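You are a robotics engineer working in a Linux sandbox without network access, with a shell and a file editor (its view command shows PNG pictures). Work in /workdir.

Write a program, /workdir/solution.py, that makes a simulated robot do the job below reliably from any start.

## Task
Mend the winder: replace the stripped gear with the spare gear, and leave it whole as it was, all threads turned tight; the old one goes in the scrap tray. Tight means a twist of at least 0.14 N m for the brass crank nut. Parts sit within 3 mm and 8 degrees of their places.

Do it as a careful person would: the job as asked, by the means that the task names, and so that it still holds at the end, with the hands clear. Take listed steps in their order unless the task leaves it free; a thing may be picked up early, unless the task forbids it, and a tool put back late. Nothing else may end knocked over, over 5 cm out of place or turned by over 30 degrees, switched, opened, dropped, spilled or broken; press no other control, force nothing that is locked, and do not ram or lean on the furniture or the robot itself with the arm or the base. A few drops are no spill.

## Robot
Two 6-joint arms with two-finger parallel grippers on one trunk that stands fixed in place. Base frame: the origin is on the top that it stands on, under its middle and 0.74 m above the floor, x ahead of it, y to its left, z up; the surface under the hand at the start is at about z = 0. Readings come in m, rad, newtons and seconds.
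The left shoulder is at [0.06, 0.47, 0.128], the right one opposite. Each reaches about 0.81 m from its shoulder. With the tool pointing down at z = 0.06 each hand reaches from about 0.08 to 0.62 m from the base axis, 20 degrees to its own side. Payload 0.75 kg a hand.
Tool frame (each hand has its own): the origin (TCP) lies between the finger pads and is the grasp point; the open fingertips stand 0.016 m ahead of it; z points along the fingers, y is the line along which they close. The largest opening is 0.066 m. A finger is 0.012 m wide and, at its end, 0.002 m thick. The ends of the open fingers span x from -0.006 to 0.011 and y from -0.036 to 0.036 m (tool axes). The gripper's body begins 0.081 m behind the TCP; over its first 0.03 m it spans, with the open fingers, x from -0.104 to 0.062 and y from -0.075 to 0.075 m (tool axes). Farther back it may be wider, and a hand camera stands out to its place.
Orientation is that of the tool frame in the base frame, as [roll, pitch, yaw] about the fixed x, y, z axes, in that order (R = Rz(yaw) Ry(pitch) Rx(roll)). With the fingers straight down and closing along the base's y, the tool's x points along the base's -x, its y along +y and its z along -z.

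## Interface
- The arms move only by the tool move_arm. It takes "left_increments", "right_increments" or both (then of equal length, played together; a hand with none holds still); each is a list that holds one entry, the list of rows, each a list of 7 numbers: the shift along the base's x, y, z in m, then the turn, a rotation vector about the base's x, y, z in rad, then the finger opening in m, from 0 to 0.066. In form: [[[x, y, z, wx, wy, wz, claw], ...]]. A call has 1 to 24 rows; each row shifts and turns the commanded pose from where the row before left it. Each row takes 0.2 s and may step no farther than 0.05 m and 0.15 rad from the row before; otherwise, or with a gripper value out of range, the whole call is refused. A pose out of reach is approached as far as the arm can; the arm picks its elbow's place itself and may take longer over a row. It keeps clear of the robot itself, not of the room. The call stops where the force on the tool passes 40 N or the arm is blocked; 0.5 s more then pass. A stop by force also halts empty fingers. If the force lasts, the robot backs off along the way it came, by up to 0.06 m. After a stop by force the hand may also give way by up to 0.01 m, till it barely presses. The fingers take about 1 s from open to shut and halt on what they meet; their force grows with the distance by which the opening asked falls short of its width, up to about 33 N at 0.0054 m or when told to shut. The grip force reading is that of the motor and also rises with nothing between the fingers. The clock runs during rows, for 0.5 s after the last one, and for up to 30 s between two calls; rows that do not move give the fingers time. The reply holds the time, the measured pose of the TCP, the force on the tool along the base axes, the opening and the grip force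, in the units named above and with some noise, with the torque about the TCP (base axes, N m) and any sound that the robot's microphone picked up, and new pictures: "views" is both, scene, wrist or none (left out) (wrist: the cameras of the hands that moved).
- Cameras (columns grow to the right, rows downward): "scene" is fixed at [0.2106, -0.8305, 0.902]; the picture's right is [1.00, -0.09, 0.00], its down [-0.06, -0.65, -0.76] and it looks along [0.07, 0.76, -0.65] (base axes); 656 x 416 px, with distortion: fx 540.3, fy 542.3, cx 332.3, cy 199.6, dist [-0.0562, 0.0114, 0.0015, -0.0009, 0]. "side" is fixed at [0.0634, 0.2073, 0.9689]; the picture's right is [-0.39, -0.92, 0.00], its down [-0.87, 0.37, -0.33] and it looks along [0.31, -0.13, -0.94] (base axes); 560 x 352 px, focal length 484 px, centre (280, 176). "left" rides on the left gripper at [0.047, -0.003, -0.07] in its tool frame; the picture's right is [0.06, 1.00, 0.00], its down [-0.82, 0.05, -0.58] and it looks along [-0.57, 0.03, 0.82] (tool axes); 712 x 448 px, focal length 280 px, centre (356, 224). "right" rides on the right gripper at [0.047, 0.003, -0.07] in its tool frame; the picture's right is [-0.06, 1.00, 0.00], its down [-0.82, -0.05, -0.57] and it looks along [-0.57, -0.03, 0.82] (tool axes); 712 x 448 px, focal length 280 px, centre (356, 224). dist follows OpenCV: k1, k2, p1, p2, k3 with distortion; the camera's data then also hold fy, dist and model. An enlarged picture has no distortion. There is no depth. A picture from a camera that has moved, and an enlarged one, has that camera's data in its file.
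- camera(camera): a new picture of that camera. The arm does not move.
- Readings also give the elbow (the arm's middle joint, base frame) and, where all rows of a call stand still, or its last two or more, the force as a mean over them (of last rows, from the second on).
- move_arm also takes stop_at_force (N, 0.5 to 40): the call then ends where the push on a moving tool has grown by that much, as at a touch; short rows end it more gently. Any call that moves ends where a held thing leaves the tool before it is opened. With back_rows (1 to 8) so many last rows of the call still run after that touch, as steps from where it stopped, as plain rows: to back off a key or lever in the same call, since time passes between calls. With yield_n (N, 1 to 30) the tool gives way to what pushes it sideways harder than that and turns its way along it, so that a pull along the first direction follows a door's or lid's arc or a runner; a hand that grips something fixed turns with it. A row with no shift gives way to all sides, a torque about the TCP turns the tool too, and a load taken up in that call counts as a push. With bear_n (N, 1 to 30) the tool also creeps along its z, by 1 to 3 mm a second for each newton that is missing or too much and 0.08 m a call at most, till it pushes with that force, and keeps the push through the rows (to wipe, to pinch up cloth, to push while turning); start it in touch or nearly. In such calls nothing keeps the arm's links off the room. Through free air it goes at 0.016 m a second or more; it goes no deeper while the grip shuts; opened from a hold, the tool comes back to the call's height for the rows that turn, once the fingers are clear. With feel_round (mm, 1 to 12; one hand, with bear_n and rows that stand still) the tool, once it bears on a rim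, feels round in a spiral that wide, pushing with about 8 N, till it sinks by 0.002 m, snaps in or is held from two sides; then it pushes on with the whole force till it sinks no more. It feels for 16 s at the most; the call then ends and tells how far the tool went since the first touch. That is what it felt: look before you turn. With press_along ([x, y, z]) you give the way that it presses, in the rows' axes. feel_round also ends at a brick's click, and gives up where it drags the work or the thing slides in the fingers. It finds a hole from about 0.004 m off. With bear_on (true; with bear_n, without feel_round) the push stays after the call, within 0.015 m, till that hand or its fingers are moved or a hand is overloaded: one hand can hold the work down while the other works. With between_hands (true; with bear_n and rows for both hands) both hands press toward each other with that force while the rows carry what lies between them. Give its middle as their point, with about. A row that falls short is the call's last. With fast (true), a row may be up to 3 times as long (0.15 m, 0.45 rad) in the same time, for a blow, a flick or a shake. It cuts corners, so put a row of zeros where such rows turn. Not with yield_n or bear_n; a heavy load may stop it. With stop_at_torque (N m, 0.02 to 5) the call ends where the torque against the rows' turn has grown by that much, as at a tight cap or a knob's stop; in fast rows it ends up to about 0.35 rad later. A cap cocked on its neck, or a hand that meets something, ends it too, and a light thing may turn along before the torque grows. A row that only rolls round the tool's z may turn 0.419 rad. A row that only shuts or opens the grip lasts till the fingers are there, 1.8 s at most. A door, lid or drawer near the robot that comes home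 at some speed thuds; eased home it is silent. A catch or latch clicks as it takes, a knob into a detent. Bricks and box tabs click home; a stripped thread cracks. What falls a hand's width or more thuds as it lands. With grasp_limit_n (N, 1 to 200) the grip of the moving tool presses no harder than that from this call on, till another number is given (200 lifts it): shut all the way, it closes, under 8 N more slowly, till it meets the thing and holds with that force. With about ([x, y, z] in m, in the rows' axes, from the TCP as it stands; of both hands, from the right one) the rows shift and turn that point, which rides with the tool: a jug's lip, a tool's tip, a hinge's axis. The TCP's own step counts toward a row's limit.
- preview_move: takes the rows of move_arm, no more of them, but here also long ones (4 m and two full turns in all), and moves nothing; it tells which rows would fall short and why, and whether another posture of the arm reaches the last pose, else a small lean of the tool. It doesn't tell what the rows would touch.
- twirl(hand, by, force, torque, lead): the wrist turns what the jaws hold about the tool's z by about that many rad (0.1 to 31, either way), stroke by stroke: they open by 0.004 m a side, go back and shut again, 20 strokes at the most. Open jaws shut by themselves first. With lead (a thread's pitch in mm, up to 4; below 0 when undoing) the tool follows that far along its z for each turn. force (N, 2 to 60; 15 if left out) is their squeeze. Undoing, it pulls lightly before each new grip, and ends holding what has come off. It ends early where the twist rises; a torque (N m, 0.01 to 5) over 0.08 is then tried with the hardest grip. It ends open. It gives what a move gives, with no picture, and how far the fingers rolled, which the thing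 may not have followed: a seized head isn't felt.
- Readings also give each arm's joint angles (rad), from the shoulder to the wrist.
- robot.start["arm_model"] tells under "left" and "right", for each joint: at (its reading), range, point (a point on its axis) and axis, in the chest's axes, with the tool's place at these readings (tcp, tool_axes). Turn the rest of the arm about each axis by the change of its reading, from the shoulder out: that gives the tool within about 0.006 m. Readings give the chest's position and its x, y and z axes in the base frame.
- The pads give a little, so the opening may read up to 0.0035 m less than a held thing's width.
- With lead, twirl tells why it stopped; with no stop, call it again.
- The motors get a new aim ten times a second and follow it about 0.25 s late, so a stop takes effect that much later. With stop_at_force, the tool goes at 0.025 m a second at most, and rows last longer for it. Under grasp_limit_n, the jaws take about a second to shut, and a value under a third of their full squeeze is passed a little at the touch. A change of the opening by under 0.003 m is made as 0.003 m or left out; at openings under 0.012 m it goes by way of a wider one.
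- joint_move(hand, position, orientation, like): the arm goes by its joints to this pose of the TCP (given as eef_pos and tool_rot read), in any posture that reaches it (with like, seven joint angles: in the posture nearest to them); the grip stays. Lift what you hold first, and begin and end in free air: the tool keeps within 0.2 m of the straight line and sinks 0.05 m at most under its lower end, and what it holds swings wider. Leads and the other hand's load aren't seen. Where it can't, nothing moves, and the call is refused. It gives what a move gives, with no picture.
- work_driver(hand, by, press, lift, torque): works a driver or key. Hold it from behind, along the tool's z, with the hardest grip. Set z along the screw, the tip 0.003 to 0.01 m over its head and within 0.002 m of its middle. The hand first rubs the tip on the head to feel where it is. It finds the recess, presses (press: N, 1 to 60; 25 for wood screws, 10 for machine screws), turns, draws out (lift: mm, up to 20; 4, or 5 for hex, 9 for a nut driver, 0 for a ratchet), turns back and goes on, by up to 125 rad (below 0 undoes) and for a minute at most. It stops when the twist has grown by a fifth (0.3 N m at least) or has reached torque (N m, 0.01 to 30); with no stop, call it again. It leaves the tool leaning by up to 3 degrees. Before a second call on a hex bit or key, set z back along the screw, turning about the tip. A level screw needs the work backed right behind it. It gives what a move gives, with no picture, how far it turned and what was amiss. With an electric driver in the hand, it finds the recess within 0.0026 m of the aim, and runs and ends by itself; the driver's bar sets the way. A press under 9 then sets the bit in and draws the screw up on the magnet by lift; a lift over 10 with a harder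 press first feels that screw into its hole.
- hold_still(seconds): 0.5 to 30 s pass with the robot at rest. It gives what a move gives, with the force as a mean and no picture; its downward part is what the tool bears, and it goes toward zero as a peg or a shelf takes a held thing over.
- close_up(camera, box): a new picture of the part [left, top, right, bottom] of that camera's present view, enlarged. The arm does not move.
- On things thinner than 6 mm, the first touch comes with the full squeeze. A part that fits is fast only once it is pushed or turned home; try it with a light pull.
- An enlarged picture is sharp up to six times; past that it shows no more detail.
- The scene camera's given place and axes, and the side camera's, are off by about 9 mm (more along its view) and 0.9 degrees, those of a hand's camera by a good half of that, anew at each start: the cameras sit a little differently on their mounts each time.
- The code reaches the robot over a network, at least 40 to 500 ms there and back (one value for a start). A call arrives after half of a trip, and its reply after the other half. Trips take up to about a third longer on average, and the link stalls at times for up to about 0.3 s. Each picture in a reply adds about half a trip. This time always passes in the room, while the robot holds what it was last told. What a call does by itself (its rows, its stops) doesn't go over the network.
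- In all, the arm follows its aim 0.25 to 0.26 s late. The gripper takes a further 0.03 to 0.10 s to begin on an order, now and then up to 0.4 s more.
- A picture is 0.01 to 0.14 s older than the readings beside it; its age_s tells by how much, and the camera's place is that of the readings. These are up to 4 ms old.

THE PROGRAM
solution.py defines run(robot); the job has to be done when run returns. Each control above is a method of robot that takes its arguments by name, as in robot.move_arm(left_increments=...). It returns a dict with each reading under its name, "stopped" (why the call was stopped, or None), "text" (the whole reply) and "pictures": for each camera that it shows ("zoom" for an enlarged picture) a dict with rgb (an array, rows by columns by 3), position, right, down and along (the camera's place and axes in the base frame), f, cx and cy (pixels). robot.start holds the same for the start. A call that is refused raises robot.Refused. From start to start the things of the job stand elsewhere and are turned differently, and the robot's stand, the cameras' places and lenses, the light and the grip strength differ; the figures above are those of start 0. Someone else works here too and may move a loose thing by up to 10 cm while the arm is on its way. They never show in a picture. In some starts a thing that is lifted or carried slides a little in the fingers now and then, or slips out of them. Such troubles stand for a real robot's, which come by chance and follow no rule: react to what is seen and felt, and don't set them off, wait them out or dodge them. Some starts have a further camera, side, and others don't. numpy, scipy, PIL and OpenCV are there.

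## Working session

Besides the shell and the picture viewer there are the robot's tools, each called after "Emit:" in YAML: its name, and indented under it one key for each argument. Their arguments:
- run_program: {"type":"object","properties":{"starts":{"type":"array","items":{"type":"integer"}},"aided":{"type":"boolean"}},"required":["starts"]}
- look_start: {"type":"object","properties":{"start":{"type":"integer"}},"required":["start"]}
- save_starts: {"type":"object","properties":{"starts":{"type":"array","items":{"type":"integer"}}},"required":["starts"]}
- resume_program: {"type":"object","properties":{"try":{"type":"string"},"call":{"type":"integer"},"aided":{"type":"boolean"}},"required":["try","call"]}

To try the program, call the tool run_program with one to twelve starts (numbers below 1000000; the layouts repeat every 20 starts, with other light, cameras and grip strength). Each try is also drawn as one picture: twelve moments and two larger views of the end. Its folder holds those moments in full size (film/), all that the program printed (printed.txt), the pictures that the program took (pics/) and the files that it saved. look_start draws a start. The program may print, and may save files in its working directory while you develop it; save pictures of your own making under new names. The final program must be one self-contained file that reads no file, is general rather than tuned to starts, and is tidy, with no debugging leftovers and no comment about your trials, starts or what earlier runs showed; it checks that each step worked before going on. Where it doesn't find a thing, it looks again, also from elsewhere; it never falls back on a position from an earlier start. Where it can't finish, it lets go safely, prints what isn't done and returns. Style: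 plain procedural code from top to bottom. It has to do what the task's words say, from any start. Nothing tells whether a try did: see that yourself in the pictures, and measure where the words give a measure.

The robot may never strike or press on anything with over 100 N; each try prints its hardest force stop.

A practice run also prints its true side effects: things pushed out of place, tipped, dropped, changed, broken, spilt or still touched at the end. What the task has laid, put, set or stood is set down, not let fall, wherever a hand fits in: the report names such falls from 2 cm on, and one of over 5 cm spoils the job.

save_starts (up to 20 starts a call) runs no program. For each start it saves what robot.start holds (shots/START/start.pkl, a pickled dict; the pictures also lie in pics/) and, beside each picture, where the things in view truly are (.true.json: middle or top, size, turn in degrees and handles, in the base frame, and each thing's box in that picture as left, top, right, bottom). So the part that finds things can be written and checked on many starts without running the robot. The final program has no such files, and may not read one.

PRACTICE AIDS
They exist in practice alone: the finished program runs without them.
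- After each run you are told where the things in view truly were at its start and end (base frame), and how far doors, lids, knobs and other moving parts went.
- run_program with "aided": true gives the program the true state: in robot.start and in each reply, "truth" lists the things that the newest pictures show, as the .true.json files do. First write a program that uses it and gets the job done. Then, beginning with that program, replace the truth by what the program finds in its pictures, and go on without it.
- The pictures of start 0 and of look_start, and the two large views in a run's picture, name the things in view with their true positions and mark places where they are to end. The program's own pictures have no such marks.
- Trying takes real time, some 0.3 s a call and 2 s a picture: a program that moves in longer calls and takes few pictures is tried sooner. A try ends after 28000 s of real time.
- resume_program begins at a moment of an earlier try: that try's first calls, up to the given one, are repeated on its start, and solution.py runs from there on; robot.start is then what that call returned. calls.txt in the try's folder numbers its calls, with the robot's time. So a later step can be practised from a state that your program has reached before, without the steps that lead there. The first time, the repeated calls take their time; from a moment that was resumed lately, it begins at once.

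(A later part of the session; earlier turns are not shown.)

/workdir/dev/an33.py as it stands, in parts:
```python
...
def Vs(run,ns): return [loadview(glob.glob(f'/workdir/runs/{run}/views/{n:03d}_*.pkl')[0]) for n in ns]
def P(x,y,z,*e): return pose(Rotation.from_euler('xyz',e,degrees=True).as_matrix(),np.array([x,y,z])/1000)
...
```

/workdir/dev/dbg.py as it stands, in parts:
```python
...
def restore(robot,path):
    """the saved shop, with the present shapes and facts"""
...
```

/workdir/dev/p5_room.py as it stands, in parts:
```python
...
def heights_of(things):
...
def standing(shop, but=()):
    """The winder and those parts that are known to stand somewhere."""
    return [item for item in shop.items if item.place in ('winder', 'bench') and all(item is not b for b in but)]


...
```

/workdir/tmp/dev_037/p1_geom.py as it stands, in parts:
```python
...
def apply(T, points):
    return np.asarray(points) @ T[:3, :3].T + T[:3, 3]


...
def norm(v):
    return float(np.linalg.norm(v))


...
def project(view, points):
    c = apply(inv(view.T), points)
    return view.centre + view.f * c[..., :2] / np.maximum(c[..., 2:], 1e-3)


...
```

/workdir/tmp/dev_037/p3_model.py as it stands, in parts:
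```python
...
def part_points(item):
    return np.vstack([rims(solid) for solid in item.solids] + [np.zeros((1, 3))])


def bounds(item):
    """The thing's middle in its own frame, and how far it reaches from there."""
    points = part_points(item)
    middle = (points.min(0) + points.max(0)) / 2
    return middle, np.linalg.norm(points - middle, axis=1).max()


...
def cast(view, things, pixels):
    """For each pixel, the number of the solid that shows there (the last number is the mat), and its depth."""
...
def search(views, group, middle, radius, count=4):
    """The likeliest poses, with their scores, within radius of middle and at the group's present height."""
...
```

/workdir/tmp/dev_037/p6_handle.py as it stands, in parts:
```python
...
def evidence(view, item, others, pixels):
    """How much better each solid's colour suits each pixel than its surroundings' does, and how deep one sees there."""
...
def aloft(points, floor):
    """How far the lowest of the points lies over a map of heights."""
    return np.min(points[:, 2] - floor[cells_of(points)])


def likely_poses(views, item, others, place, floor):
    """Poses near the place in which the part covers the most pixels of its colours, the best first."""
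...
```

```bash
cd /workdir/dev; cat p3_model.py; cat x6.py; cat an37.py; cat build.py
```

```text
from p2_arm import *
#---8<---

# ---------------------------------------------------------------- fitting shapes to pictures
# A thing is a list of solids (blocks and drums, in millimetres) with a pose. A solid's edges are sought by
# their change of 'colour', by 'any' change where it is shiny, or not at all; rough is the size of its teeth.

COLOURS = {'mat': (95, 150, 115), 'wood': (215, 195, 160), 'red': (195, 55, 50), 'white': (225, 220, 210),
           'black': (50, 47, 47), 'brass': (190, 145, 35), 'hole': (45, 35, 25), 'steel': (150, 148, 145),
           'felt': (150, 142, 145), 'blue': (160, 185, 215), 'amber': (220, 165, 85), 'shade': (110, 100, 90)}


def block(colour, x0, x1, y0, y1, z0, z1, edges='colour', rough=0.0):
    return Record(round=False, colour=colour, edges=edges, rough=rough / 1000,
                  size=np.array([x0, x1, y0, y1, z0, z1]) / 1000)


def drum(colour, x, y, r0, r1, z0, z1, edges='colour', rough=0.0):
    return Record(round=True, colour=colour, edges=edges, rough=rough / 1000,
                  size=np.array([x, y, r0, r1, z0, z1]) / 1000)


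def footprint(solid, spacing):
    """Points round a solid's lower rim, in their order."""
    if solid.round:
        x, y, r0, r1, z0, _ = solid.size
        a = np.linspace(0, 2 * np.pi, max(8, int(7 * r0 / spacing)), endpoint=False)
        return np.column_stack([x + max(r0, r1) * np.cos(a), y + max(r0, r1) * np.sin(a), 0 * a + z0])
    x0, x1, y0, y1, z0, _ = solid.size
    corners = np.array([[x1, y1, z0], [x0, y1, z0], [x0, y0, z0], [x1, y0, z0]])
    return np.vstack([np.linspace(a, b, int(norm(b - a) / spacing) + 1, endpoint=False)
                      for a, b in zip(corners, np.roll(corners, -1, 0))])


def rims(solid, spacing=0.012):
    low = footprint(solid, spacing)
    return np.vstack([low, low + UP * (solid.size[5] - solid.size[4])])


def part_points(item):
    return np.vstack([rims(solid) for solid in item.solids] + [np.zeros((1, 3))])


def bounds(item):
    """The thing's middle in its own frame, and how far it reaches from there."""
    points = part_points(item)
    middle = (points.min(0) + points.max(0)) / 2
    return middle, np.linalg.norm(points - middle, axis=1).max()


def palette_of(things):
    return np.array([COLOURS[solid.colour] for item in things for solid in item.solids] + [COLOURS['mat']], float)


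def shift_group(group, T):
    """Give the first thing this pose, and take the others along."""
    change = T @ np.linalg.inv(group[0].T)
    for item in group:
        item.T = change @ item.T


def distance_to(solid, eye, d):
    """How far along each ray the solid begins, in its own frame."""
    with np.errstate(divide='ignore', invalid='ignore'):
        if not solid.round:
            ends = (solid.size.reshape(3, 2).T[:, None] - eye) / d
            near, far = ends.min(0).max(1), ends.max(0).min(1)
            return np.where((near < far) & (near > 0), near, np.inf)
        x, y, r0, r1, z0, z1 = solid.size
        o, taper = eye[:2] - [x, y], (r1 - r0) / (z1 - z0)
        r, dr = r0 + taper * (eye[2] - z0), taper * d[:, 2]
        a, b = np.sum(d[:, :2] ** 2, 1) - dr ** 2, d[:, :2] @ o - r * dr
        wall = (-b - np.sqrt(b * b - a * (o @ o - r * r))) / a
        height = eye[2] + wall * d[:, 2]
        best = np.where((height > z0) & (height < z1) & (wall > 0), wall, np.inf)
        for z, radius in ((z0, r0), (z1, r1)):
            t = (z - eye[2]) / d[:, 2]
            on_lid = (np.linalg.norm(o + t[:, None] * d[:, :2], axis=1) < radius) & (t > 0)
            best = np.where(on_lid, np.minimum(best, t), best)
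        return best


def cast(view, things, pixels):
    """For each pixel, the number of the solid that shows there (the last number is the mat), and its depth."""
    d, depths = rays(view, pixels), []
    for item in things:
        camera = inv(item.T) @ view.T
        depths += [distance_to(solid, camera[:3, 3], d @ camera[:3, :3].T) for solid in item.solids]
    depths = np.array(depths + [np.full(len(d), 99.0)])
    return depths.argmin(0), depths.min(0)


def outline_of(solid, eye, spacing):
    """Points along a solid's edges, with the edges' directions."""
    points, tangents, lines = [], [], []
    if solid.round:
        x, y, r0, r1, z0, z1 = solid.size
        for r, z in ((r0, z0), (r1, z1))[int(z1 - z0 < 2e-4):]:
            count = max(12, int(2 * np.pi * r / spacing))
            a = np.arange(count) * 2 * np.pi / count
            points.append(np.column_stack([x + r * np.cos(a), y + r * np.sin(a), 0 * a + z]))
            tangents.append(np.column_stack([-np.sin(a), np.cos(a), 0 * a]))
        graze = (r0 + (r1 - r0) * (eye[2] - z0) / (z1 - z0)) / max(np.hypot(eye[0] - x, eye[1] - y), 1e-6)
        if abs(graze) < 0.98:
            for a in np.arctan2(eye[1] - y, eye[0] - x) + np.array([-1, 1]) * np.arccos(graze):
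                lines.append([[x + r * np.cos(a), y + r * np.sin(a), z] for r, z in ((r0, z0), (r1, z1))])
    else:
        corners = np.stack(np.meshgrid(*solid.size.reshape(3, 2), indexing='ij'), -1).reshape(8, 3)
        lines = [[corners[i], corners[i + k]] for k in (1, 2, 4) for i in range(8) if not i & k]
    for a, b in np.array(lines).reshape(-1, 2, 3):
        count = int(norm(b - a) / spacing)
        points.append(a + np.outer((np.arange(count) + 1) / (count + 1), b - a))
        tangents.append(np.tile(unit(b - a), (count, 1)))
    return np.vstack(points), np.vstack(tangents)


def expected_edges(view, group, others):
    """The group's edges that should show in the view, in its first thing's frame, with the change across each."""
    things = list(group) + list(others)
    solids = [solid for item in things for solid in item.solids]
    rows, number = [], 0
    for item in group:
        eye = apply(inv(item.T), view.T[:3, 3])
        for solid in item.solids:
            if solid.edges:
                points, tangents = outline_of(solid, eye, max(4 * norm(eye - UP * solid.size[5]) / view.f, 0.0006))
                points, tangents = apply(item.T, points), tangents @ item.T[:3, :3].T
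                rows.append(np.column_stack([points, tangents, [number] * len(points)]))
            number += 1
    rows = np.vstack(rows)
    pixels, normals = edge_normals(view, rows[:, :3], rows[:, 3:6])
    depth = apply(inv(view.T), rows[:, :3])[:, 2]
    keep = inside(view, pixels, 2) & (depth > 0.02) & ~behind_fingers(view, pixels)
    rows, pixels, normals, depth = rows[keep], pixels[keep], normals[keep], depth[keep]
    owner, palette = rows[:, 6].astype(int), palette_of(things)
    shown, depths = cast(view, things, np.vstack([pixels + k * normals for k in (0.3, -0.3, 2, -2)]))
    shown, depths = shown.reshape(4, -1), depths.reshape(4, -1)
    keep = ((shown[0] == owner) != (shown[1] == owner)) & (depths[:2].min(0) > depth - 0.004)
    keep &= np.all(palette[shown[:2]] == palette[shown[2:]], axis=(0, 2))
    change = palette[shown[0]] - palette[shown[1]]
    change -= 0.55 * change.mean(1, keepdims=True)
    shiny = np.array([solid.edges == 'any' for solid in solids])[owner]
    keep &= (np.linalg.norm(change, axis=1) > 30) | shiny
    back = inv(group[0].T)
    return Record(points=apply(back, rows[keep, :3]), tangents=rows[keep, 3:6] @ back[:3, :3].T, owner=owner[keep],
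                  change=unit(change[keep]), shiny=shiny[keep], rough=np.array([s.rough for s in solids])[owner[keep]])


def match_edges(view, edges, T, reach):
    """Each edge point's place and normal, how far along that the picture's edge lies, and how sure that is."""
    points = apply(T, edges.points)
    pixels, normals = edge_normals(view, points, edges.tangents @ T[:3, :3].T)
    limit = reach + edges.rough * view.f / apply(inv(view.T), points)[:, 2]
    span = int(limit.max())
    slope = slopes(view, pixels, normals, span)
    as_expected = np.einsum('nkc,nc->nk', slope, edges.change)
    response = np.where(edges.shiny[:, None], 0.6 * np.linalg.norm(slope, axis=2), as_expected)
    away = np.abs(np.linspace(-span, span, response.shape[1])) / limit[:, None]
    offset, strength = peak(response * np.exp(-0.35 * away ** 2 * (reach > 3)) * (away < 1.01), span)
    return points, normals, offset, np.clip((strength - 2) / 6, 0, 1)


RESTING = np.array([0.02, 0.02, 1e-5, 1e-5, 1e-5, 0.5])


def fit_shape(views, group, others=(), slack=RESTING, within=0.006, prior=None):
    """Move the group till its edges lie on those in the views; gives the share of its edges that were found.

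    slack is how far it may lie from the prior pose, in shifts and turns, or the covariance of these."""
    lead = group[0]
    prior = lead.T.copy() if prior is None else prior
    firm = np.linalg.inv(slack) if np.ndim(slack) == 2 else np.diag(1 / np.asarray(slack) ** 2)
    for stage, part in enumerate((1, 1, 0.7, 0.5, 0.3, 0.2, 0.1, 0.05, 0.05)):
        if stage % 2 == 0:
            expected = [expected_edges(view, group, others) for view in views]
        info, pull, found = firm.copy(), firm @ gap(prior, lead.T), [np.zeros(8)]
        for view, edges in zip(views, expected):
            if len(edges.points):
                scale = view.f / norm(view.T[:3, 3] - apply(lead.T, edges.points.mean(0)))
                reach = int(np.clip(part * within * scale, 3, 30))
                points, normals, offset, sure = match_edges(view, edges, lead.T, reach)
                sharp = max(0.35 * reach, 1.5e-4 * scale) + 2 * edges.rough * scale
                weight = sure / (1 + (offset / sharp) ** 2) ** 2 / (4 * sharp ** 2)
                J = edge_rows(view, points, normals, lead.T[:3, 3])
                info, pull = info + J.T @ (J * weight[:, None]), pull + J.T @ (weight * offset)
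                found.append(sure * (np.abs(offset) < max(1.3, 5e-4 * scale) + edges.rough * scale))
        shift_group(group, moved(lead.T, np.linalg.solve(info, pull)))
    return float(np.mean(np.concatenate(found)))


def search(views, group, middle, radius, count=4):
    """The likeliest poses, with their scores, within radius of middle and at the group's present height."""
    lead = group[0]
    turns = [0.0] if all(solid.round for solid in lead.solids) else np.arange(36) * np.pi / 18
    size = max(norm(footprint(solid, 0.01)[0, :2]) for solid in lead.solids)
    cell = float(np.clip(size / 14, 0.0015, 0.006))
    sky = Record(T=pose(np.diag([1.0, -1, -1]), lead.T[:3, 3] + 5 * UP), f=20 / (2.5 * cell),
                 centre=np.array([500, 500]), rgb=np.zeros((1000, 1000, 0)), grip=None)
    edges = expected_edges(sky, group, [])
    points = apply(lead.T, edges.points) - [*lead.T[:2, 3], 0]
    normals = np.cross(edges.tangents @ lead.T[:3, :3].T, UP) * 1.3 * cell
    usable = np.flatnonzero(edges.change.any(1) & (np.linalg.norm(normals, axis=1) > cell))
    n, pad = int(radius / cell), int(np.abs(points[:, :2]).max() * 1.5 / cell) + 4
    steps = np.arange(-n - pad, n + pad + 1) * cell
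    ground = np.stack(np.meshgrid(middle[0] + steps, middle[1] + steps, [0.0], indexing='ij'), -1)[:, :, 0]
    total, seen = np.zeros((2, len(turns), 2 * n + 1, 2 * n + 1), np.float32)
    for view in views:
        layers = {}
        for i in usable:
            key = (round(points[i, 2], 3), *edges.change[i].round(1))
            if key not in layers:
                pixels = project(view, ground + UP * key[0]).astype(np.float32)
                tinted = view.soft @ np.float32(key[1:]) / 30
                layer = cv2.remap(tinted, pixels[..., 0], pixels[..., 1], cv2.INTER_LINEAR)
                layers[key] = np.where(inside(view, pixels) & ~behind_fingers(view, pixels), layer, np.float32('nan'))
            probes = np.einsum('kab,sb->ksa', turn(np.outer(turns, UP)), points[i] + np.outer([1, -1], normals[i]))
            for k, pair in enumerate(np.rint(probes[..., :2] / cell).astype(int) + pad):
                a, b = (layers[key][u:u + 2 * n + 1, v:v + 2 * n + 1] for u, v in pair)
                step = a - b
                seen[k] += step == step
                total[k] += np.fmax(np.minimum(step, 1), -1) + (step != step)
    score, places = total / (seen + 0.7 * len(usable)), []
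    for _ in range(count):
        k, u, v = np.unravel_index(np.argmax(score), score.shape)
        T = pose(turn(UP * turns[k]) @ lead.T[:3, :3], ground[u + pad, v + pad] + UP * lead.T[2, 3])
        places.append((float(score[k, u, v]), T))
        near = np.abs(wrap(np.asarray(turns) - turns[k])) < 0.6
        score[near, max(u - 5, 0):u + 6, max(v - 5, 0):v + 6] = -1
    return places, 2 * cell


def find_shape(views, group, others, middle, radius):
    """Put the group where it fits the views best; gives the share of its edges that were found."""
    places, within = search(views, group, middle, radius)
    fits = []
    for score, T in places:
        shift_group(group, T)
        share = fit_shape(views, group, others, RESTING, within + 0.002)
        fits.append((share * score, share, group[0].T))
    _, share, T = max(fits, key=lambda fit: fit[0])
    shift_group(group, T)
    return share

# stress test: the fingers go slack during or just after the lift off the winder
PLAN=Record(rows=None,drops=set(),rng=None,lifting=False)
_send,_pick_up,_run=send,pick_up,run
def pick_up(shop,arm,item,width):
    PLAN.rows=None
    if item.place=='winder' and item.name not in PLAN.drops and PLAN.rng.random()<0.55: PLAN.rows=int(PLAN.rng.integers(4,8)+item.entries[0]/0.005*PLAN.rng.random()+4*(PLAN.rng.random()<0.3))
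    PLAN.drops.add(item.name); _pick_up(shop,arm,item,width)
def send(arm,commands,claws=None,**options):
    if PLAN.rows is not None and arm.held is not None and len(commands)>1:
        if len(commands)>PLAN.rows:
            k,PLAN.rows=PLAN.rows,None; commands=commands[:k+3]
            _send(arm,commands,[0.0]*max(len(commands)-3,0)+[arm.width+0.008]*min(3,len(commands)))
            note('DROP',arm.held.name,mm(inv(dbg.SHOP[0].base.T)@grip_pose(arm)@arm.hold),'base',mm(dbg.SHOP[0].base.T))
            return _send(arm,[arm.command]*6,[arm.width+0.008]*2+[0.0]*4)
        PLAN.rows-=len(commands)
    return _send(arm,commands,claws,**options)
_recover=recover
def recover(shop):
    lost=shop.lost or next((a.held for a in shop.arms if has_dropped(a)),None)
    _recover(shop)
    if lost is not None: note('FOUND',lost.name,lost.place,mm(lost.T),'in base',mm(inv(shop.base.T)@lost.T))
def run(robot):
    PLAN.rng=np.random.default_rng(int(np.asarray(robot.start['pictures']['left']['rgb']).sum())+SEED)
    robot=rec.Rec(robot); shop=make_shop(robot); persist(shop,take_stock); steps=steps_of(shop); plan_room(shop,nearest_arm(shop.arms,shop.base.T[:3,3]))
    try:
        for name,*step in steps[:5]: checkpoint(shop,name); persist(shop,*step)
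        print('five steps done')
    except Failed as trouble: print('FAILED',trouble); note('FAILED',trouble,traceback.format_exc()[-600:])
    checkpoint(shop,'end')
SEED=2
"""regression of find_part on all saved searches: an37.py k n [filter]"""
from an33 import *; from an31 import cps; import p6_handle,time,sys,re,dbg
p6_handle.note=lambda *a:None
cases=[]
for f in sorted(glob.glob('/workdir/runs/03[2-9]_*/out.txt')):
    run=f.split('/')[-2]; L=open(f).read().split('\n')
    if not cps(run): continue
    for i,l in enumerate(L):
        m=re.match(r'(\d+) v(\d+) look_for (.*) 0 \[',l)
        if not m: continue
        rest=list(itertools.takewhile(lambda s:' look_for ' not in s and ' grasp ' not in s and 'FAILED' not in s,L[i+1:]))
        closes=[int(s.split()[1][1:]) for s in rest if '  poses' in s]; found=[s for s in rest if ' free ' in s]
        cases.append((run,int(m[1]),int(m[2]),m[3],closes,found[0].split(' free ')[1] if found else None))
k,n=int(sys.argv[1]),int(sys.argv[2])
for run,call,v,name,closes,found in [c for c in cases if len(sys.argv)<4 or any(a in f'{c[0]}:{c[2]}' for a in sys.argv[3:])][k::n]:
    cp=[c for c in cps(run) if int(re.search(r's(\d+)\.pkl',c)[1])<=call]
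    if not cp or not closes: continue
    vs=Vs(run,range(v-2,v+1)); shop,_=restore(None,cp[-1])
    for key,(T,pl) in [i for i in vs[0].things.items() if i[0]!='lost']: getattr(shop,key).T=T; getattr(shop,key).place=pl
    item=[i for i in shop.items if i.name==name][0]
    sets=[Vs(run,range(c-5,c+1)) for c in closes]; asked=[]
    def la(shop,point,size):
        asked.append((point*1e3).round().tolist()); return min(sets,key=lambda s:sum(norm(project(w,point)-[356,224]) for w in s[1::2]))
    p6_handle.look_around=la; t=time.time()
    ok=find_part(shop,item,vs,apply(item.T,bounds(item)[0]),0.14)
    print(run,v,'was',found,'| now',ok,mm(item.T),len(asked),len(closes),round(time.time()-t),flush=True)
"""build.py final | dev [checkpoint.pkl [steps]] : writes ../solution.py"""
import sys,glob,re
mode=sys.argv[1]; out=''
for f in sorted(glob.glob('/workdir/dev/p[1-9]_*.py')):
    if 'old' in f: continue
    t=open(f).read(); out+=t.split('#---8<---\n')[1] if '#---8<---' in t else t
    out+='\n'
out=out.rstrip()+'\n'
if mode=='final':
    out=''.join(l for l in out.splitlines(True) if '#DEV' not in l)
else:
    out="import sys; sys.path.insert(0,'/workdir/dev')\nfrom dbg import note,keep,mm,checkpoint,restore,stat\nimport dbg,rec,traceback\n"+out
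    if len(sys.argv)>2 and sys.argv[2].endswith('.py'):
        out+=open(sys.argv[2]).read()
    elif len(sys.argv)>2:
        n=int(re.search(r's(\d+)\.pkl',sys.argv[2]).group(1)); count=int(sys.argv[3]) if len(sys.argv)>3 else 99
        out+=f'''
def run(robot):
    robot=rec.Rec(robot,{n}); shop,first=restore(robot,{sys.argv[2]!r})
    steps=steps_of(shop); k=[s[0] for s in steps].index(first)
    for name,*step in steps[k:k+{count}]:
        checkpoint(shop,name); persist(shop,*step)
    checkpoint(shop,'end')
    if {count}==99:
        for arm in shop.arms: withdraw(shop,arm)
'''
    else:
        out+='''
_run=run
def run(robot):
    robot=rec.Rec(robot); _run(robot); note('END',f'sim {robot.t:.0f} wall {dbg.time.time()-dbg.T0:.0f}')
'''
open('/workdir/solution.py','w').write(out); print(len(out.splitlines()),'lines')
```

```bash
cd /workdir; for s in 27 35 20; do echo == $s; grep -n -A22 "DROP" runs/038_start$s/out.txt | tail -48 | cut -c1-220 | head -26; done
```

```text
== 27
77:137 v26 DROP nut [50.8 0.7 99.8 | 0.2 -0.1 -0.1] base [214.0 -83.2 0.0 | 0.0 -0.0 -135.0]
78-138 v26 MISHAP the nut has left the fingers
79-147 v29 look_for nut 0 [178.7 -119.4 99.9 | 0.1 -0.1 -135.1]
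80-147 v29   upright 0.34 [121.5 -118.3 2.5 | 0.0 0.0 -135.1]
81-147 v29   place [ 180. -115.   79.] 0.177
82-147 v29   place [ 200. -100.   54.] 0.072
83-147 v29   place [200. -75.  24.] 0.047
84-156 v35   poses [(108, '[182.1 -116.9 82.5 | -54.0 -48.8 84.9]'), (107, '[181.7 -117.1 83.0 | 59.6 31.8 -86.3]'), (107, '[182.2 -116.9 83.4 | -68.0 2.2 120.8]')]
85-156 v35   fits [(np.float64(0.72), 0.83, '[177.3 -119.5 40.5 | 3.0 -2.6 179.9]'), (np.float64(0.71), 0.84, '[177.3 -119.5 40.5 | 0.7 3.9 60.0]'), (np.float64(0.71), 0.84, '[177.3 -119.5 40.5 | -3.7 -1.3 -60.0]')]
86-156 v35   fits [(np.float64(0.73), 0.83, '[176.9 -120.1 40.4 | 6.0 -0.7 150.0]'), (np.float64(0.73), 0.83, '[176.9 -120.1 40.4 | -3.7 -4.8 -89.8]'), (np.float64(0.73), 0.83, '[176.9 -120.1 40.4 | -2.4 5.6 29.9]')]
87-156 v35   free nut 0.8 [176.9 -120.1 40.4 | 6.1 -0.8 149.9]
88-156 v35 FOUND nut bench [176.9 -120.1 40.4 | 6.1 -0.8 149.9] in base [52.3 -0.1 40.4 | 6.1 -0.8 -75.1]
89-156 v35 grasp right nut 4.9 [0.8 1.3 4.0 | 180.0 0.0 -120.0] [175.9 -120.5 44.6 | 177.6 5.6 29.8]
90-160 v37   free nut 0.64 [175.5 -120.5 40.1 | 6.1 -0.7 150.1]
91-160 v37 sight nut 0.64 True [175.5 -120.5 40.1 | 6.1 -0.7 150.1] d [-1.5 -0.4 -0.4 | -0.0 -0.0 0.2]
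92-164 v37   settled 2 [-0.3 0.3 0.7 | 0.2 0.1 -0.3]
93-165 v37 width nut 26.4
94-167 v39   free nut 0.0 [175.5 -120.5 40.1 | 6.1 -0.7 150.1]
95-167 v39 in fingers nut 0.0 [0.0 0.0 0.0 | -0.0 0.0 -0.0]
96-167 v39 hold nut [1.4 0.1 5.0 | -179.8 -0.2 -120.2]
97-168 v39 lifted nut [-0.4 -1.3 18.5 | -0.1 0.2 -0.1] 26.4
98-173 v41   fits [(np.float64(0.38), 0.53, '[110.7 -11.0 23.8 | 44.6 -22.3 21.2]'), (np.float64(0.33), 0.48, '[110.6 -12.8 20.6 | 28.0 -15.0 26.6]'), (np.float64(0.31), 0.46, '[110.5 -16.8 17.0 | 9.0 -4.8 29.6]')]
99-173 v41 check_hold nut 0.13 0.53 True [-8.3 -0.4 -2.8 | -0.1 -48.8 -0.4]
--
196:349 v113 DROP cone [-42.1 0.5 86.4 | -0.0 -0.1 -0.2] base [213.5 -84.9 0.0 | 0.0 -0.0 -134.7]
197-350 v113 MISHAP the cone has left the fingers
== 35
78:148 v26 DROP nut [50.0 -1.6 100.5 | 0.1 0.3 0.0] base [311.5 -100.8 0.0 | 0.0 -0.0 -136.8]
79-149 v26 MISHAP the nut has left the fingers
80-158 v29 look_for nut 0 [273.5 -133.6 100.5 | -0.1 0.2 -136.8]
81-158 v29   upright 0.24 [272.9 -189.8 2.5 | 0.0 0.0 -136.8]
82-158 v29   place [ 275. -130.   84.] 0.156
83-158 v29   place [ 300. -125.   54.] 0.073
84-158 v29   place [305. -90.  24.] 0.048
85-167 v35   poses [(77, '[278.1 -134.4 83.8 | -75.9 -34.3 97.4]'), (77, '[278.2 -134.5 83.8 | -74.5 -44.9 101.7]'), (76, '[277.7 -133.8 83.4 | -39.4 -73.0 65.7]')]
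86-167 v35   fits [(np.float64(0.76), 0.9, '[274.3 -135.3 40.4 | 0.9 -0.8 180.0]'), (np.float64(0.76), 0.88, '[274.6 -135.7 40.4 | -1.4 -1.8 -60.0]'), (np.float64(0.74), 0.88, '[274.2 -135.2 40.4 | -0.9 -1.3 -120.0]')]
87-167 v35   fits [(np.float64(0.78), 0.89, '[274.3 -136.1 40.4 | -3.7 -0.7 -30.0]'), (np.float64(0.77), 0.88, '[274.4 -136.2 40.4 | 1.2 -3.7 -120.0]'), (np.float64(0.77), 0.88, '[274.3 -136.1 40.4 | 3.7 0.9 150.0]')]
88-167 v35   free nut 0.89 [274.3 -136.1 40.4 | -3.7 -0.8 -29.8]
89-167 v35 FOUND nut bench [274.3 -136.1 40.4 | -3.7 -0.8 -29.8] in base [51.3 0.3 40.4 | -3.7 -0.8 107.0]
90-167 v35 grasp right nut 4.8 [-0.8 -1.3 4.0 | 180.0 0.0 60.0] [273.1 -136.6 44.4 | 177.5 2.8 30.2]
91-171 v37   free nut 0.74 [273.2 -136.3 39.6 | -3.8 -0.8 -29.6]
92-171 v37 sight nut 0.74 True [273.2 -136.3 39.6 | -3.8 -0.8 -29.6] d [-1.1 -0.2 -0.8 | -0.0 -0.0 0.2]
93-175 v37   settled 2 [0.3 0.1 -0.6 | -0.1 0.2 -0.2]
94-176 v37 width nut 25.6
95-178 v39   free nut 0.0 [273.2 -136.3 39.6 | -3.8 -0.8 -29.6]
96-178 v39 in fingers nut 0.0 [0.0 -0.0 0.0 | 0.0 -0.0 -0.0]
97-178 v39 hold nut [1.0 0.0 3.9 | -180.0 -0.0 59.7]
98-179 v39 lifted nut [0.1 -0.7 19.3 | -0.1 -0.1 -0.3] 25.6
99-185 v41   fits [(np.float64(0.44), 0.59, '[330.2 -259.0 13.6 | 48.9 -24.0 108.3]'), (np.float64(0.37), 0.52, '[338.8 -259.1 18.8 | -6.5 3.7 119.4]'), (np.float64(0.32), 0.47, '[336.7 -259.2 13.7 | 3.9 -2.6 119.6]')]
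100-185 v41 check_hold nut 0.41 0.59 True [5.2 0.1 7.5 | -0.4 52.8 0.4]
--
306:564 v181 DROP cone [-45.8 -0.3 86.3 | -0.1 0.0 0.1] base [310.6 -101.7 0.0 | 0.0 -0.0 -136.6]
307-565 v181 MISHAP the cone has left the fingers
== 20
80:149 v27 DROP nut [4.7 -35.8 98.5 | 0.0 -0.3 -5.2] base [356.6 110.2 -0.0 | -0.0 0.0 -67.8]
81-150 v27 MISHAP the nut has left the fingers
82-159 v30 look_for nut 0 [323.9 93.2 98.3 | 0.0 -0.3 -73.2]
83-159 v30   upright 0.3 [430.6 42.4 2.5 | -0.0 0.0 -73.2]
84-159 v30   place [370.  65.  89.] 0.25
85-159 v30   place [395.  55.  64.] 0.153
86-159 v30   place [375.  40.  64.] 0.074
87-168 v36   poses [(129, '[375.1 63.7 83.7 | -23.5 -8.4 -114.0]'), (129, '[376.5 62.5 85.9 | 34.7 0.2 -145.3]'), (128, '[375.0 64.3 84.3 | 4.5 -24.0 136.7]')]
88-168 v36   fits [(np.float64(0.83), 0.98, '[375.9 63.9 75.4 | 1.4 -0.7 -113.2]'), (np.float64(0.83), 0.98, '[375.9 64.0 75.4 | 1.4 0.1 -145.3]'), (np.float64(0.83), 0.98, '[375.8 64.0 75.4 | 0.9 -0.6 -115.6]')]
89-168 v36   fits [(np.float64(0.83), 0.98, '[375.8 64.0 75.4 | -0.0 1.2 126.8]'), (np.float64(0.83), 0.98, '[375.8 64.0 75.4 | -0.7 -1.1 -23.2]'), (np.float64(0.83), 0.98, '[375.8 64.0 75.4 | -1.1 0.7 66.8]')]
90-168 v36   free nut 0.98 [375.8 64.0 75.4 | 0.0 1.2 126.7]
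91-168 v36 FOUND nut winder [375.2 64.6 76.6 | 0.0 -0.0 126.7] in base [49.3 -0.1 76.6 | 0.0 0.0 -165.5]
92-172 v38 sight winder 0.94 True [356.8 110.6 -0.0 | -0.0 0.0 -67.7] d [0.2 0.4 -0.0 | 0.0 0.0 0.1]
93-172 v38     apart [356.7 110.4 0.0 | -0.0 0.0 -67.7] [-0.6 -0.4 16.1 | 0.0 0.0 -0.2] [49.6 -0.0 16.0 | 0.0 0.0 -0.2]
94-172 v38 sight nut 0.89 True [376.0 64.9 77.3 | -0.0 -0.0 -67.8] d [0.5 -0.0 0.7 | -0.0 0.0 0.0]
95-177 v38   settled 3 [-0.1 0.6 0.1 | 0.2 -0.1 -0.1]
96-179 v40 sight winder 0.89 True [356.5 110.1 -0.0 | -0.0 0.0 -67.6] d [-0.2 -0.2 -0.0 | -0.0 0.0 0.0]
97-179 v40     apart [356.5 110.1 -0.0 | -0.0 0.0 -67.6] [-0.6 -0.5 16.1 | 0.0 0.0 -0.2] [49.6 -0.0 16.0 | 0.0 0.0 -0.1]
98-179 v40 sight nut 0.89 True [375.9 64.6 76.5 | 0.0 -0.0 -67.8] d [0.1 -0.2 -0.8 | 0.0 -0.0 0.0]
99-182 v40   settled 3 [-0.4 0.1 -1.1 | 0.0 -0.1 -0.1]
100-184 v40   stroke 0.45 -0.29 28.3 -0.622 False
101-187 v40   stroke 0.45 -0.02 28.3 -0.609 False
102-190 v42 sight winder 0.9 True [356.6 110.1 -0.0 | -0.0 0.0 -67.7] d [0.0 -0.0 -0.0 | 0.0 -0.0 -0.0]
--
139:246 v54 DROP crank [49.7 -0.4 137.6 | -0.2 0.3 0.9] base [356.9 110.2 -0.0 | -0.0 0.0 -68.1]
140-247 v54 MISHAP the crank has left the fingers
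```

```bash
cd /workdir; cut -c1-230 runs/038_start21/out.txt | sed -n '/DROP/,$p' | grep -v stroke | head -70
```

```text
146 v26 DROP nut [49.3 0.5 99.9 | 0.2 -0.2 0.3] base [238.5 133.2 -0.0 | -0.0 0.0 -111.4]
147 v26 MISHAP the nut has left the fingers
156 v29 look_for nut 0 [220.7 86.3 101.7 | 0.3 -0.4 -111.0]
156 v29   upright 0.46 [245.0 36.2 2.5 | 0.0 -0.0 -111.0]
156 v29   place [215.  90.  89.] 0.147
156 v29   place [235.  75.  59.] 0.094
156 v29   place [220.  55.  49.] 0.048
165 v35   poses [(0, '[236.3 -10.7 25.3 | 17.4 57.8 -69.6]'), (0, '[268.4 -11.8 15.9 | 93.9 -17.9 64.8]'), (0, '[295.2 58.3 16.4 | -97.4 29.9 77.8]')]
165 v35   fits [(np.float64(0.26), 0.76, '[245.1 35.8 16.3 | 177.7 0.0 -111.0]'), (np.float64(0.14), 0.64, '[245.3 36.3 -1.5 | -0.3 2.1 -111.0]'), (np.float64(0.1), 0.25, '[221.8 84.7 104.3 | 5.5 -8.5 -111.4]')]
165 v35   fits [(np.float64(0.28), 0.78, '[245.4 35.9 16.2 | 175.3 -0.7 -110.9]'), (np.float64(0.28), 0.78, '[244.6 36.4 -2.1 | 2.8 -0.8 69.0]'), (np.float64(0.28), 0.78, '[245.3 36.0 15.8 | 178.0 -1.8 -140.9]')]
165 v35   free nut 0.67 [245.4 35.9 16.1 | 175.3 -0.7 -110.9]
165 v35 FOUND nut bench [245.4 35.9 16.1 | 175.3 -0.7 -110.9] in base [88.0 42.0 16.1 | 175.3 -0.7 0.5]
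165 v35 grasp left nut 35.3 [0.7 2.8 7.9 | 0.0 -43.6 -105.0] [241.9 36.4 8.5 | -179.2 48.4 -5.4]
170 v37   free nut 0.7 [242.2 36.7 16.7 | 175.3 -0.7 -110.8]
170 v37 sight nut 0.7 True [242.2 36.7 16.7 | 175.3 -0.7 -110.8] d [-3.2 0.7 0.6 | -0.0 -0.0 0.1]
173 v37 ODD {'stopped': 'stopped in row 4 (left hand): the force on the tool passed its limit at 40 N (the readings are from after the stop); the commanded pose is now the measured one', 'stopped in row 4 (left hand)': 'the force 
173 v37 MISHAP the left arm was stopped: stopped in row 4 (left hand): the force on the tool passed its limit at 40 N (the readings are from after the stop); the commanded pose is now the measured one
174 v37 grasp left nut 35.4 [-0.1 -0.5 14.2 | -0.0 31.6 82.5] [241.5 36.8 2.5 | -179.9 -36.4 166.6]
180 v39   free nut 0.31 [242.0 37.2 16.6 | 175.3 -0.7 -111.0]
180 v39 sight nut 0.31 True [242.0 37.2 16.6 | 175.3 -0.7 -111.0] d [-0.2 0.6 -0.1 | 0.0 -0.0 -0.2]
180 v39 MISHAP the nut is not where it was
188 v42 look_for nut 0 [242.2 36.7 16.7 | 175.3 -0.7 -110.8]
188 v42   upright 0.26 [242.8 36.6 2.5 | -0.0 0.0 -110.8]
188 v42   place [215.  85.  89.] 0.106
188 v42   place [225.  60.  44.] 0.049
188 v42   place [240.  85.  59.] 0.049
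197 v48   poses [(67, '[222.0 85.2 86.4 | 39.8 81.2 -175.9]'), (67, '[222.0 85.2 84.7 | -73.9 46.6 67.2]'), (67, '[221.6 85.1 84.6 | 71.1 59.4 -140.7]')]
197 v48   fits [(np.float64(0.72), 0.82, '[219.9 85.6 40.1 | -0.6 -3.5 -60.0]'), (np.float64(0.71), 0.82, '[219.9 85.6 40.1 | 2.6 -2.3 -120.0]'), (np.float64(0.71), 0.81, '[219.8 85.6 40.1 | 3.3 0.8 -180.0]')]
197 v48   fits [(np.float64(0.73), 0.84, '[220.7 85.3 40.8 | 6.3 1.0 -149.9]'), (np.float64(0.73), 0.85, '[220.6 85.3 40.7 | -2.3 -5.7 -29.8]'), (np.float64(0.73), 0.84, '[220.7 85.2 40.7 | 2.5 6.1 150.2]')]
197 v48   free nut 0.85 [220.7 85.3 40.8 | 6.3 1.0 -149.8]
197 v48 FOUND nut bench [220.7 85.3 40.8 | 6.3 1.0 -149.8] in base [51.1 0.9 40.8 | 6.3 1.0 -38.4]
197 v48 grasp left nut 4.4 [0.8 1.3 4.0 | 180.0 0.0 -120.0] [220.4 84.1 44.9 | 176.0 5.0 89.9]
201 v50   free nut 0.61 [220.9 84.6 39.8 | 6.4 1.1 -148.7]
201 v50 sight nut 0.61 True [220.9 84.6 39.8 | 6.4 1.1 -148.7] d [0.2 -0.7 -0.9 | 0.0 -0.1 1.2]
205 v50   settled 2 [-0.4 -0.4 0.2 | -0.2 0.1 -0.0]
206 v50 width nut 25.2
206 v50 MISHAP the fingers have missed the nut
208 v50 grasp left nut 6.1 [1.3 0.7 4.0 | -180.0 0.0 -150.0] [219.9 83.6 43.9 | 173.9 2.2 61.1]
211 v52   free nut 0.82 [220.4 85.0 39.0 | 6.4 1.1 -149.2]
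211 v52 sight nut 0.82 True [220.4 85.0 39.0 | 6.4 1.1 -149.2] d [-0.5 0.4 -0.9 | -0.1 -0.0 -0.5]
218 v52   settled 5 [-0.5 0.3 0.2 | 0.1 -0.0 -0.2]
219 v52 width nut 25.3
219 v52 MISHAP the fingers have missed the nut
221 v52 grasp left nut 11.1 [-2.0 -2.6 5.4 | 180.0 4.0 52.5] [220.4 88.7 44.1 | -175.2 -0.5 -96.6]
227 v54   free nut 0.51 [221.6 85.8 38.2 | 6.4 1.1 -149.0]
227 v54 sight nut 0.51 True [221.6 85.8 38.2 | 6.4 1.1 -149.0] d [1.2 0.8 -0.8 | 0.0 -0.0 0.2]
230 v54   settled 1 [0.3 -0.2 -0.1 | 0.1 -0.3 0.4]
231 v54 width nut 25.6
233 v56   free nut 0.53 [221.1 85.4 38.2 | 6.4 1.1 -149.0]
233 v56 in fingers nut 0.53 [-0.5 -0.4 -0.0 | 0.0 -0.0 0.1]
233 v56 hold nut [3.5 0.4 5.3 | -176.8 2.5 52.3]
234 v56 lifted nut [-1.2 0.2 18.9 | 0.1 0.3 -0.3] 25.6
239 v58   fits [(np.float64(0.24), 0.39, '[290.9 487.4 19.1 | 13.1 -10.0 -151.4]'), (np.float64(0.21), 0.36, '[291.1 491.0 23.8 | 0.0 0.4 -150.2]'), (np.float64(0.2), 0.35, '[290.7 486.8 21.6 | 26.5 -19.1 -154.9]')]
239 v58 check_hold nut 0.22 0.39 False [3.4 -0.3 7.7 | -0.1 16.4 0.0]
240 v58 set_down nut [290.0 490.0 5.0 | 0.0 0.0 -150.0] 3.6
241 v58   dip 0.022 0.0 0.8 9.9
242 v58   dip 0.022 0.0 0.76 6.1
243 v58   dip 0.022 0.0 0.06 5.9
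243 v58  stands -4.6
245 v58 == take the crank off sim 540 wall 886
245 v58 grasp left crank 2.6 [1.5 0.0 3.2 | 180.0 0.0 180.0] [219.6 85.2 55.5 | -180.0 -0.0 68.8]
251 v60 sight winder 0.56 True [238.3 134.1 -0.0 | -0.0 0.0 -113.2] d [-0.1 0.9 0.0 | -0.0 -0.0 -1.9]
251 v60     apart [237.6 134.0 -0.0 | -0.0 0.0 -113.1] [-0.6 0.2 16.1 | 0.0 0.0 0.1] [49.6 0.4 16.0 | 0.0 0.0 -0.0]
251 v60   free crank 0.34 [218.3 87.2 50.0 | 0.2 -0.7 -111.4]
251 v60 sight crank 0.26 True [218.7 87.9 52.3 | -0.0 0.0 -108.5] d [0.2 -0.3 0.0 | -0.0 -0.0 4.6]
251 v60 MISHAP the crank is not where it was
259 v63 look_for crank 0 [218.6 88.2 52.3 | -0.0 0.0 -113.1]
259 v63   upright 0.5 [184.7 84.4 2.5 | -0.0 0.0 10.4]
259 v63   place [30. 35. 74.] 0.02
259 v63   place [220.  90.  34.] 0.015
```

```bash
cd /workdir/dev; cat mm.py; cat an33.py; cat an38.py; cat dbg.py; python3 mm.py 3 0.6 038_start27:31 038_start27:33 038_start27:35 038_start35:31 038_start35:33 038_start35:35 038_start21:31 038_start21:44 038_start21:48
```

```text
import sys; sys.path.insert(0,'/workdir/dev')
from util import *; from dbg import *
fs=[glob.glob(f'/workdir/runs/{a.split(":")[0]}/views/{int(a.split(":")[1]):03d}_*.pkl')[0] for a in sys.argv[3:]]
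mont([loadview(f).rgb[...,::-1] for f in fs],int(sys.argv[1]),'/workdir/tmp/m1.png',float(sys.argv[2]),sys.argv[3:])
from p7_job import *; from util import *; from dbg import *
def Vs(run,ns): return [loadview(glob.glob(f'/workdir/runs/{run}/views/{n:03d}_*.pkl')[0]) for n in ns]
def P(x,y,z,*e): return pose(Rotation.from_euler('xyz',e,degrees=True).as_matrix(),np.array([x,y,z])/1000)
if __name__=='__main__':
    shop=make_things(); c=shop.cover; ims=[]
    for run,ns,T in (('032_start22',range(77,83),P(291.5,208,33.7,179.4,-5.5,56.7)),('032_start24',range(96,102),P(264.8,-59.6,34.6,178.1,-1,87)),('032_start30',range(49,55),P(266,-97.2,59.5,-179.9,25.7,-24))):
        vs=Vs(run,ns); out=[]
        for k,F in enumerate([np.eye(3),turn([np.pi,0,0]),turn([0,np.pi,0]),turn([0,0,np.pi])]):
            m=np.array([0.0142,0,0.01015]); c.T=T@pose(F,m-F@m); s=fit_shape(vs,[c],[],FREE,0.005); out.append((s,c.T)); print(run,k,round(s,2),mm(c.T))
        c.T=max(out,key=lambda o:o[0])[1]; ims.append(overlay(vs[3],[c]))
        if run=='032_start22':
            v=vs[3]; v2=vs[1]
            # profile across the walls at rim height
            for vv in (v,v2,vs[5]):
              for name,a,b in (('end-',[-0.070,0.005,0],[-0.058,0.005,0]),('end+',[0.098,0.005,0],[0.086,0.005,0]),('y-',[0.01,-0.047,0],[0.01,-0.035,0]),('y+',[0.01,0.047,0],[0.01,0.035,0])):
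                pts=np.linspace(a,b,25); px=project(vv,apply(c.T,pts)); 
                if inside(vv,px).all(): print(name,sample(vv.rgb.astype(np.float32),px)[:,0].astype(int))
    mont(ims,3,'/workdir/tmp/m1.png',0.8,['a','b','c'])
from an33 import *; from an31 import cps; import p6_handle
ims=[]
for run,ns,name,T in (('036_start29',range(31,37),'nut',P(373.2,109.3,56.5,153.1,13.3,-144)),('036_start25',range(163,169),'crank',P(167.9,48.4,42.9,12.8,7.2,-18.1)),('036_start25',range(163,169),'crank',P(198,67,36.4,0,0,-78))):
    vs=Vs(run,ns); shop,_=restore(None,cps(run)[-1])
    for key,(T0,pl) in [i for i in vs[0].things.items() if i[0]!='lost']: getattr(shop,key).T=T0; getattr(shop,key).place=pl
    it=getattr(shop,name); it.T=T; o=standing(shop,[it]); print(fit_shape(vs,[it],o,FREE,0.003),mm(it.T),[len(expected_edges(v,[it],o).points) for v in vs])
    ims+=[overlay(v,[it],None,o) for v in vs[1::2]]
mont(ims,3,'/workdir/tmp/m1.png',0.6,list('abcdefghi'))
"""dev helpers used inside runs"""
import pickle,os,numpy as np,cv2,time
from scipy.spatial.transform import Rotation
N=[0]; ROBOT=[None]; OUT=[None]; T0=time.time()
def note(*a):
    if ROBOT[0] is None: print(*a); return
    if OUT[0] is None: OUT[0]=open('out.txt','w')
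    print(f'{ROBOT[0].n} v{N[0]}',*a,file=OUT[0],flush=True)
def mm(T):
    T=np.asarray(T)
    v=np.r_[T[:3,3]*1000,np.degrees(Rotation.from_matrix(T[:3,:3]).as_euler('xyz'))] if T.ndim==2 else np.r_[T[:3]*1000,np.degrees(T[3:])]
    return '['+' '.join(f'{x:.1f}' for x in v[:3])+' |'+''.join(f' {x:.1f}' for x in v[3:])+']'
def keep(view,tag=None):
    if ROBOT[0] is None: return view
    if tag is None:
        import inspect
        st=[f.function for f in inspect.stack(0)[1:6]]; tag=[f for f in st if f not in('look','enlarge','look_closely','sight_part')][0]+'Z'*(st[0]=='enlarge')
    os.makedirs('views',exist_ok=True); N[0]+=1
    d={k:v for k,v in vars(view).items() if k!='soft'}
    d['rgb']=cv2.imencode('.png',d['rgb'])[1]
    if SHOP[0] is not None: d['things']={k:(v.T.copy(),v.place) for k,v in vars(SHOP[0]).items() if hasattr(v,'solids')}
    pickle.dump(d,open(f'views/{N[0]:03d}_{tag.replace(" ","")}.pkl','wb')); return view
SHOP=[None]
def loadview(path):
    from types import SimpleNamespace
    d=pickle.load(open(path,'rb'))
    if d['rgb'].ndim<3: d['rgb']=cv2.imdecode(d['rgb'],1)
    d['soft']=cv2.GaussianBlur(d['rgb'].astype(np.float32),(0,0),0.8)
    return SimpleNamespace(**d)
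def checkpoint(shop,name):
    SHOP[0]=shop
    if ROBOT[0] is None: return
    note('==',name,f'sim {ROBOT[0].t:.0f} wall {time.time()-T0:.0f}')
    for a in shop.arms: a.robot=None
    shop.views=[]; pickle.dump((shop,name),open(f's{ROBOT[0].n}.pkl','wb'))
    for a in shop.arms: a.robot=ROBOT[0]
def restore(robot,path):
    """the saved shop, with the present shapes and facts"""
    from p4_parts import make_things
    shop,name=pickle.load(open(path,'rb'))
    for a in shop.arms: a.robot=robot; a.sightings=getattr(a,'sightings',[]); a.width=getattr(a,'width',0)
    for k,t in vars(make_things()).items():
        if hasattr(shop,k): vars(getattr(shop,k)).update({f:v for f,v in vars(t).items() if f not in('T','place')})
        else: setattr(shop,k,t)
    SHOP[0]=shop; shop.obstacles[-1]=0.27; shop.obstacles[:,[0,-1]]=0.27
    return shop,name
def save_state(arms,extra=None,name='state'):
    pickle.dump(([{k:v for k,v in vars(a).items() if k!='robot'} for a in arms],extra),open(name+'.pkl','wb'))
def load_state(robot,path):
    from types import SimpleNamespace
    A,extra=pickle.load(open(path,'rb'))
    return [SimpleNamespace(robot=robot,**a) for a in A],extra

def stat(arm,path,mark,way,learn,relax,dwell):
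    if ROBOT[0] is None: return
    import inspect
    with open('stat.pkl','ab') as f: pickle.dump(dict(n=ROBOT[0].n,arm=arm.name,q0=path[0],rows=len(path),mark=mark,way=way,q=arm.q,learn=learn,relax=relax,dwell=dwell,held=arm.held and arm.held.name,by=[x.function for x in inspect.stack(0)[2:5]]),f)
```

View /workdir/tmp/m1.png

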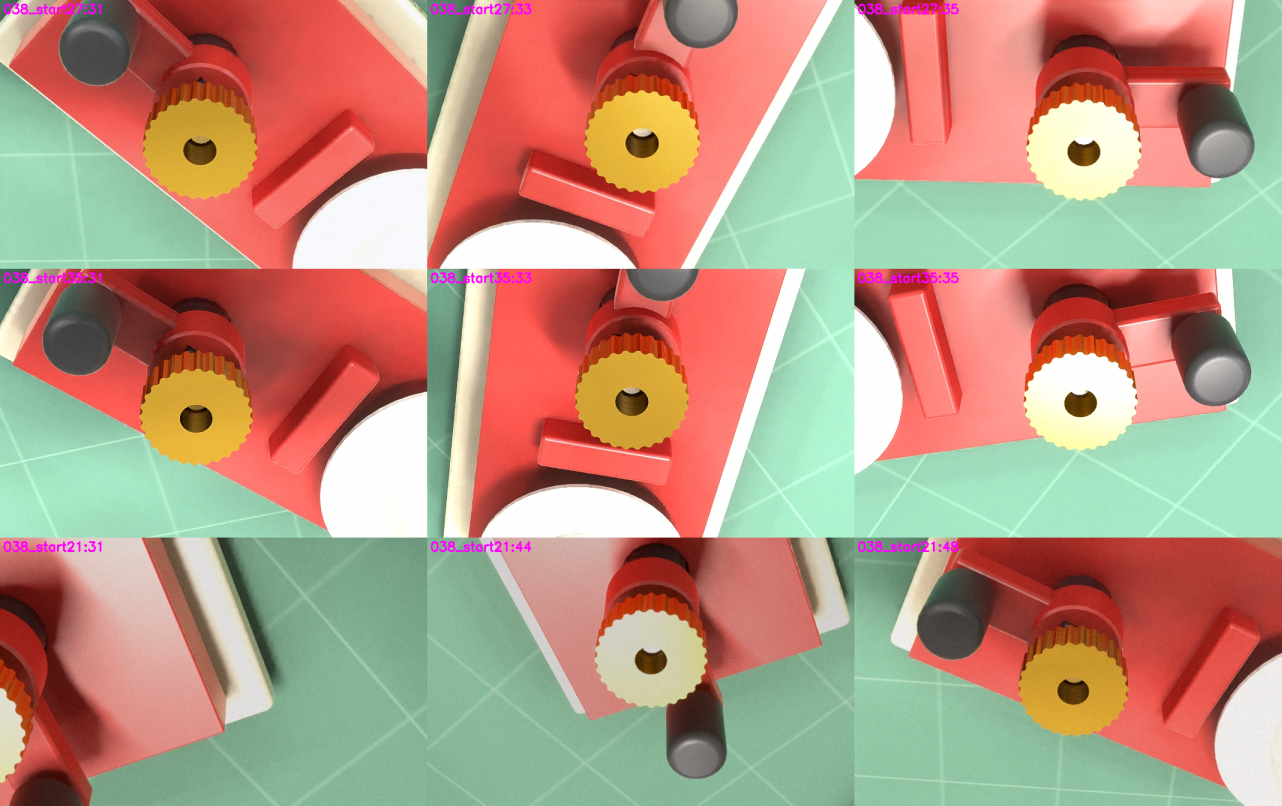

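```bash
cd /workdir; cp -r dev tmp/dev_038 2>/dev/null
cd dev; cat > an44.py <<'E'
"""colour score of logged finds"""
from an33 import *; from an31 import cps; import p6_handle,time,sys,re,dbg
p6_handle.note=lambda *a:None
cases=[]
for f in sorted(glob.glob('/workdir/runs/03[2-9]_*/out.txt')):
    run=f.split('/')[-2]; L=open(f).read().split('\n')
    if not cps(run): continue
    for i,l in enumerate(L):
        m=re.match(r'(\d+) v(\d+) look_for (.*) 0 \[',l)
        if not m: continue
        rest=list(itertools.takewhile(lambda s:' look_for ' not in s and ' grasp ' not in s and 'FAILED' not in s,L[i+1:]))
        closes=[int(s.split()[1][1:]) for s in rest if '  poses' in s]; found=[s for s in rest if ' free ' in s]
        cases.append((run,int(m[1]),int(m[2]),m[3],closes,found[0].split(' free ')[1] if found else None))
k,n=int(sys.argv[1]),int(sys.argv[2])
for run,call,v,name,closes,found in cases[k::n]:
    cp=[c for c in cps(run) if int(re.search(r's(\d+)\.pkl',c)[1])<=call]
    if not cp or not closes or not found: continue
    close=Vs(run,range(closes[-1]-5,closes[-1]+1)); shop,_=restore(None,cp[-1])
    for key,(T,pl) in [i for i in close[0].things.items() if i[0]!='lost']: getattr(shop,key).T=T; getattr(shop,key).place=pl
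    item=[i for i in shop.items if i.name==name][0]; T=P(*map(float,re.findall(r'-?\d+\.\d',found.split('[')[1]))); item.T=T
    others=standing(shop,[item]); place=apply(T,bounds(item)[0]); size=bounds(item)[1]
    floor=np.maximum(shop.ground, cv2.erode(heights_of(others), np.ones((7, 7)))); top=np.maximum(shop.ground,heights_of(others))
    def score(T):
        item.T=T; s=c=0
        for view in close[::2]:
            half = view.f * (size + 0.015) / norm(place - view.T[:3, 3])
            pixels = project(view, place) + half * (np.mgrid[:30, :30].reshape(2, -1).T / 14.5 - 1)
            votes,clear=evidence(view,item,others+[shop.scrap],pixels); shown, depth = cast(view, [item], pixels)
            s += votes[shown % len(votes), np.arange(len(shown))] @ (depth < np.minimum(clear, 9)); c+=np.sum((depth<9)&(clear>0))
        return s,c
    s,c=score(T); b,_=score(likely_poses(close[::2],item,others+[shop.scrap],place,floor)[0]); pts=apply(T,part_points(item))
    print(run[1:].replace('_start',' '),v,found,'score',round(s),'best',round(b),'mean',round(s/c,2),'aloft',round(aloft(pts,floor)*1e3,1),round(aloft(pts,top)*1e3,1),flush=True)
E
(python3 an44.py 0 2 > ../tmp/a44_0.txt &  python3 an44.py 1 2 > ../tmp/a44_1.txt; wait); sort -k3,3 ../tmp/a44_[01].txt | awk '{print}' | sed 's/\[[^]]*|//; s/\]//' | sort -k4,4 | cut -c1-120
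```

```text
Still running in the background as job /tmp/bash_jobs.1000/e5be73b4da57 (pid 11316).
```

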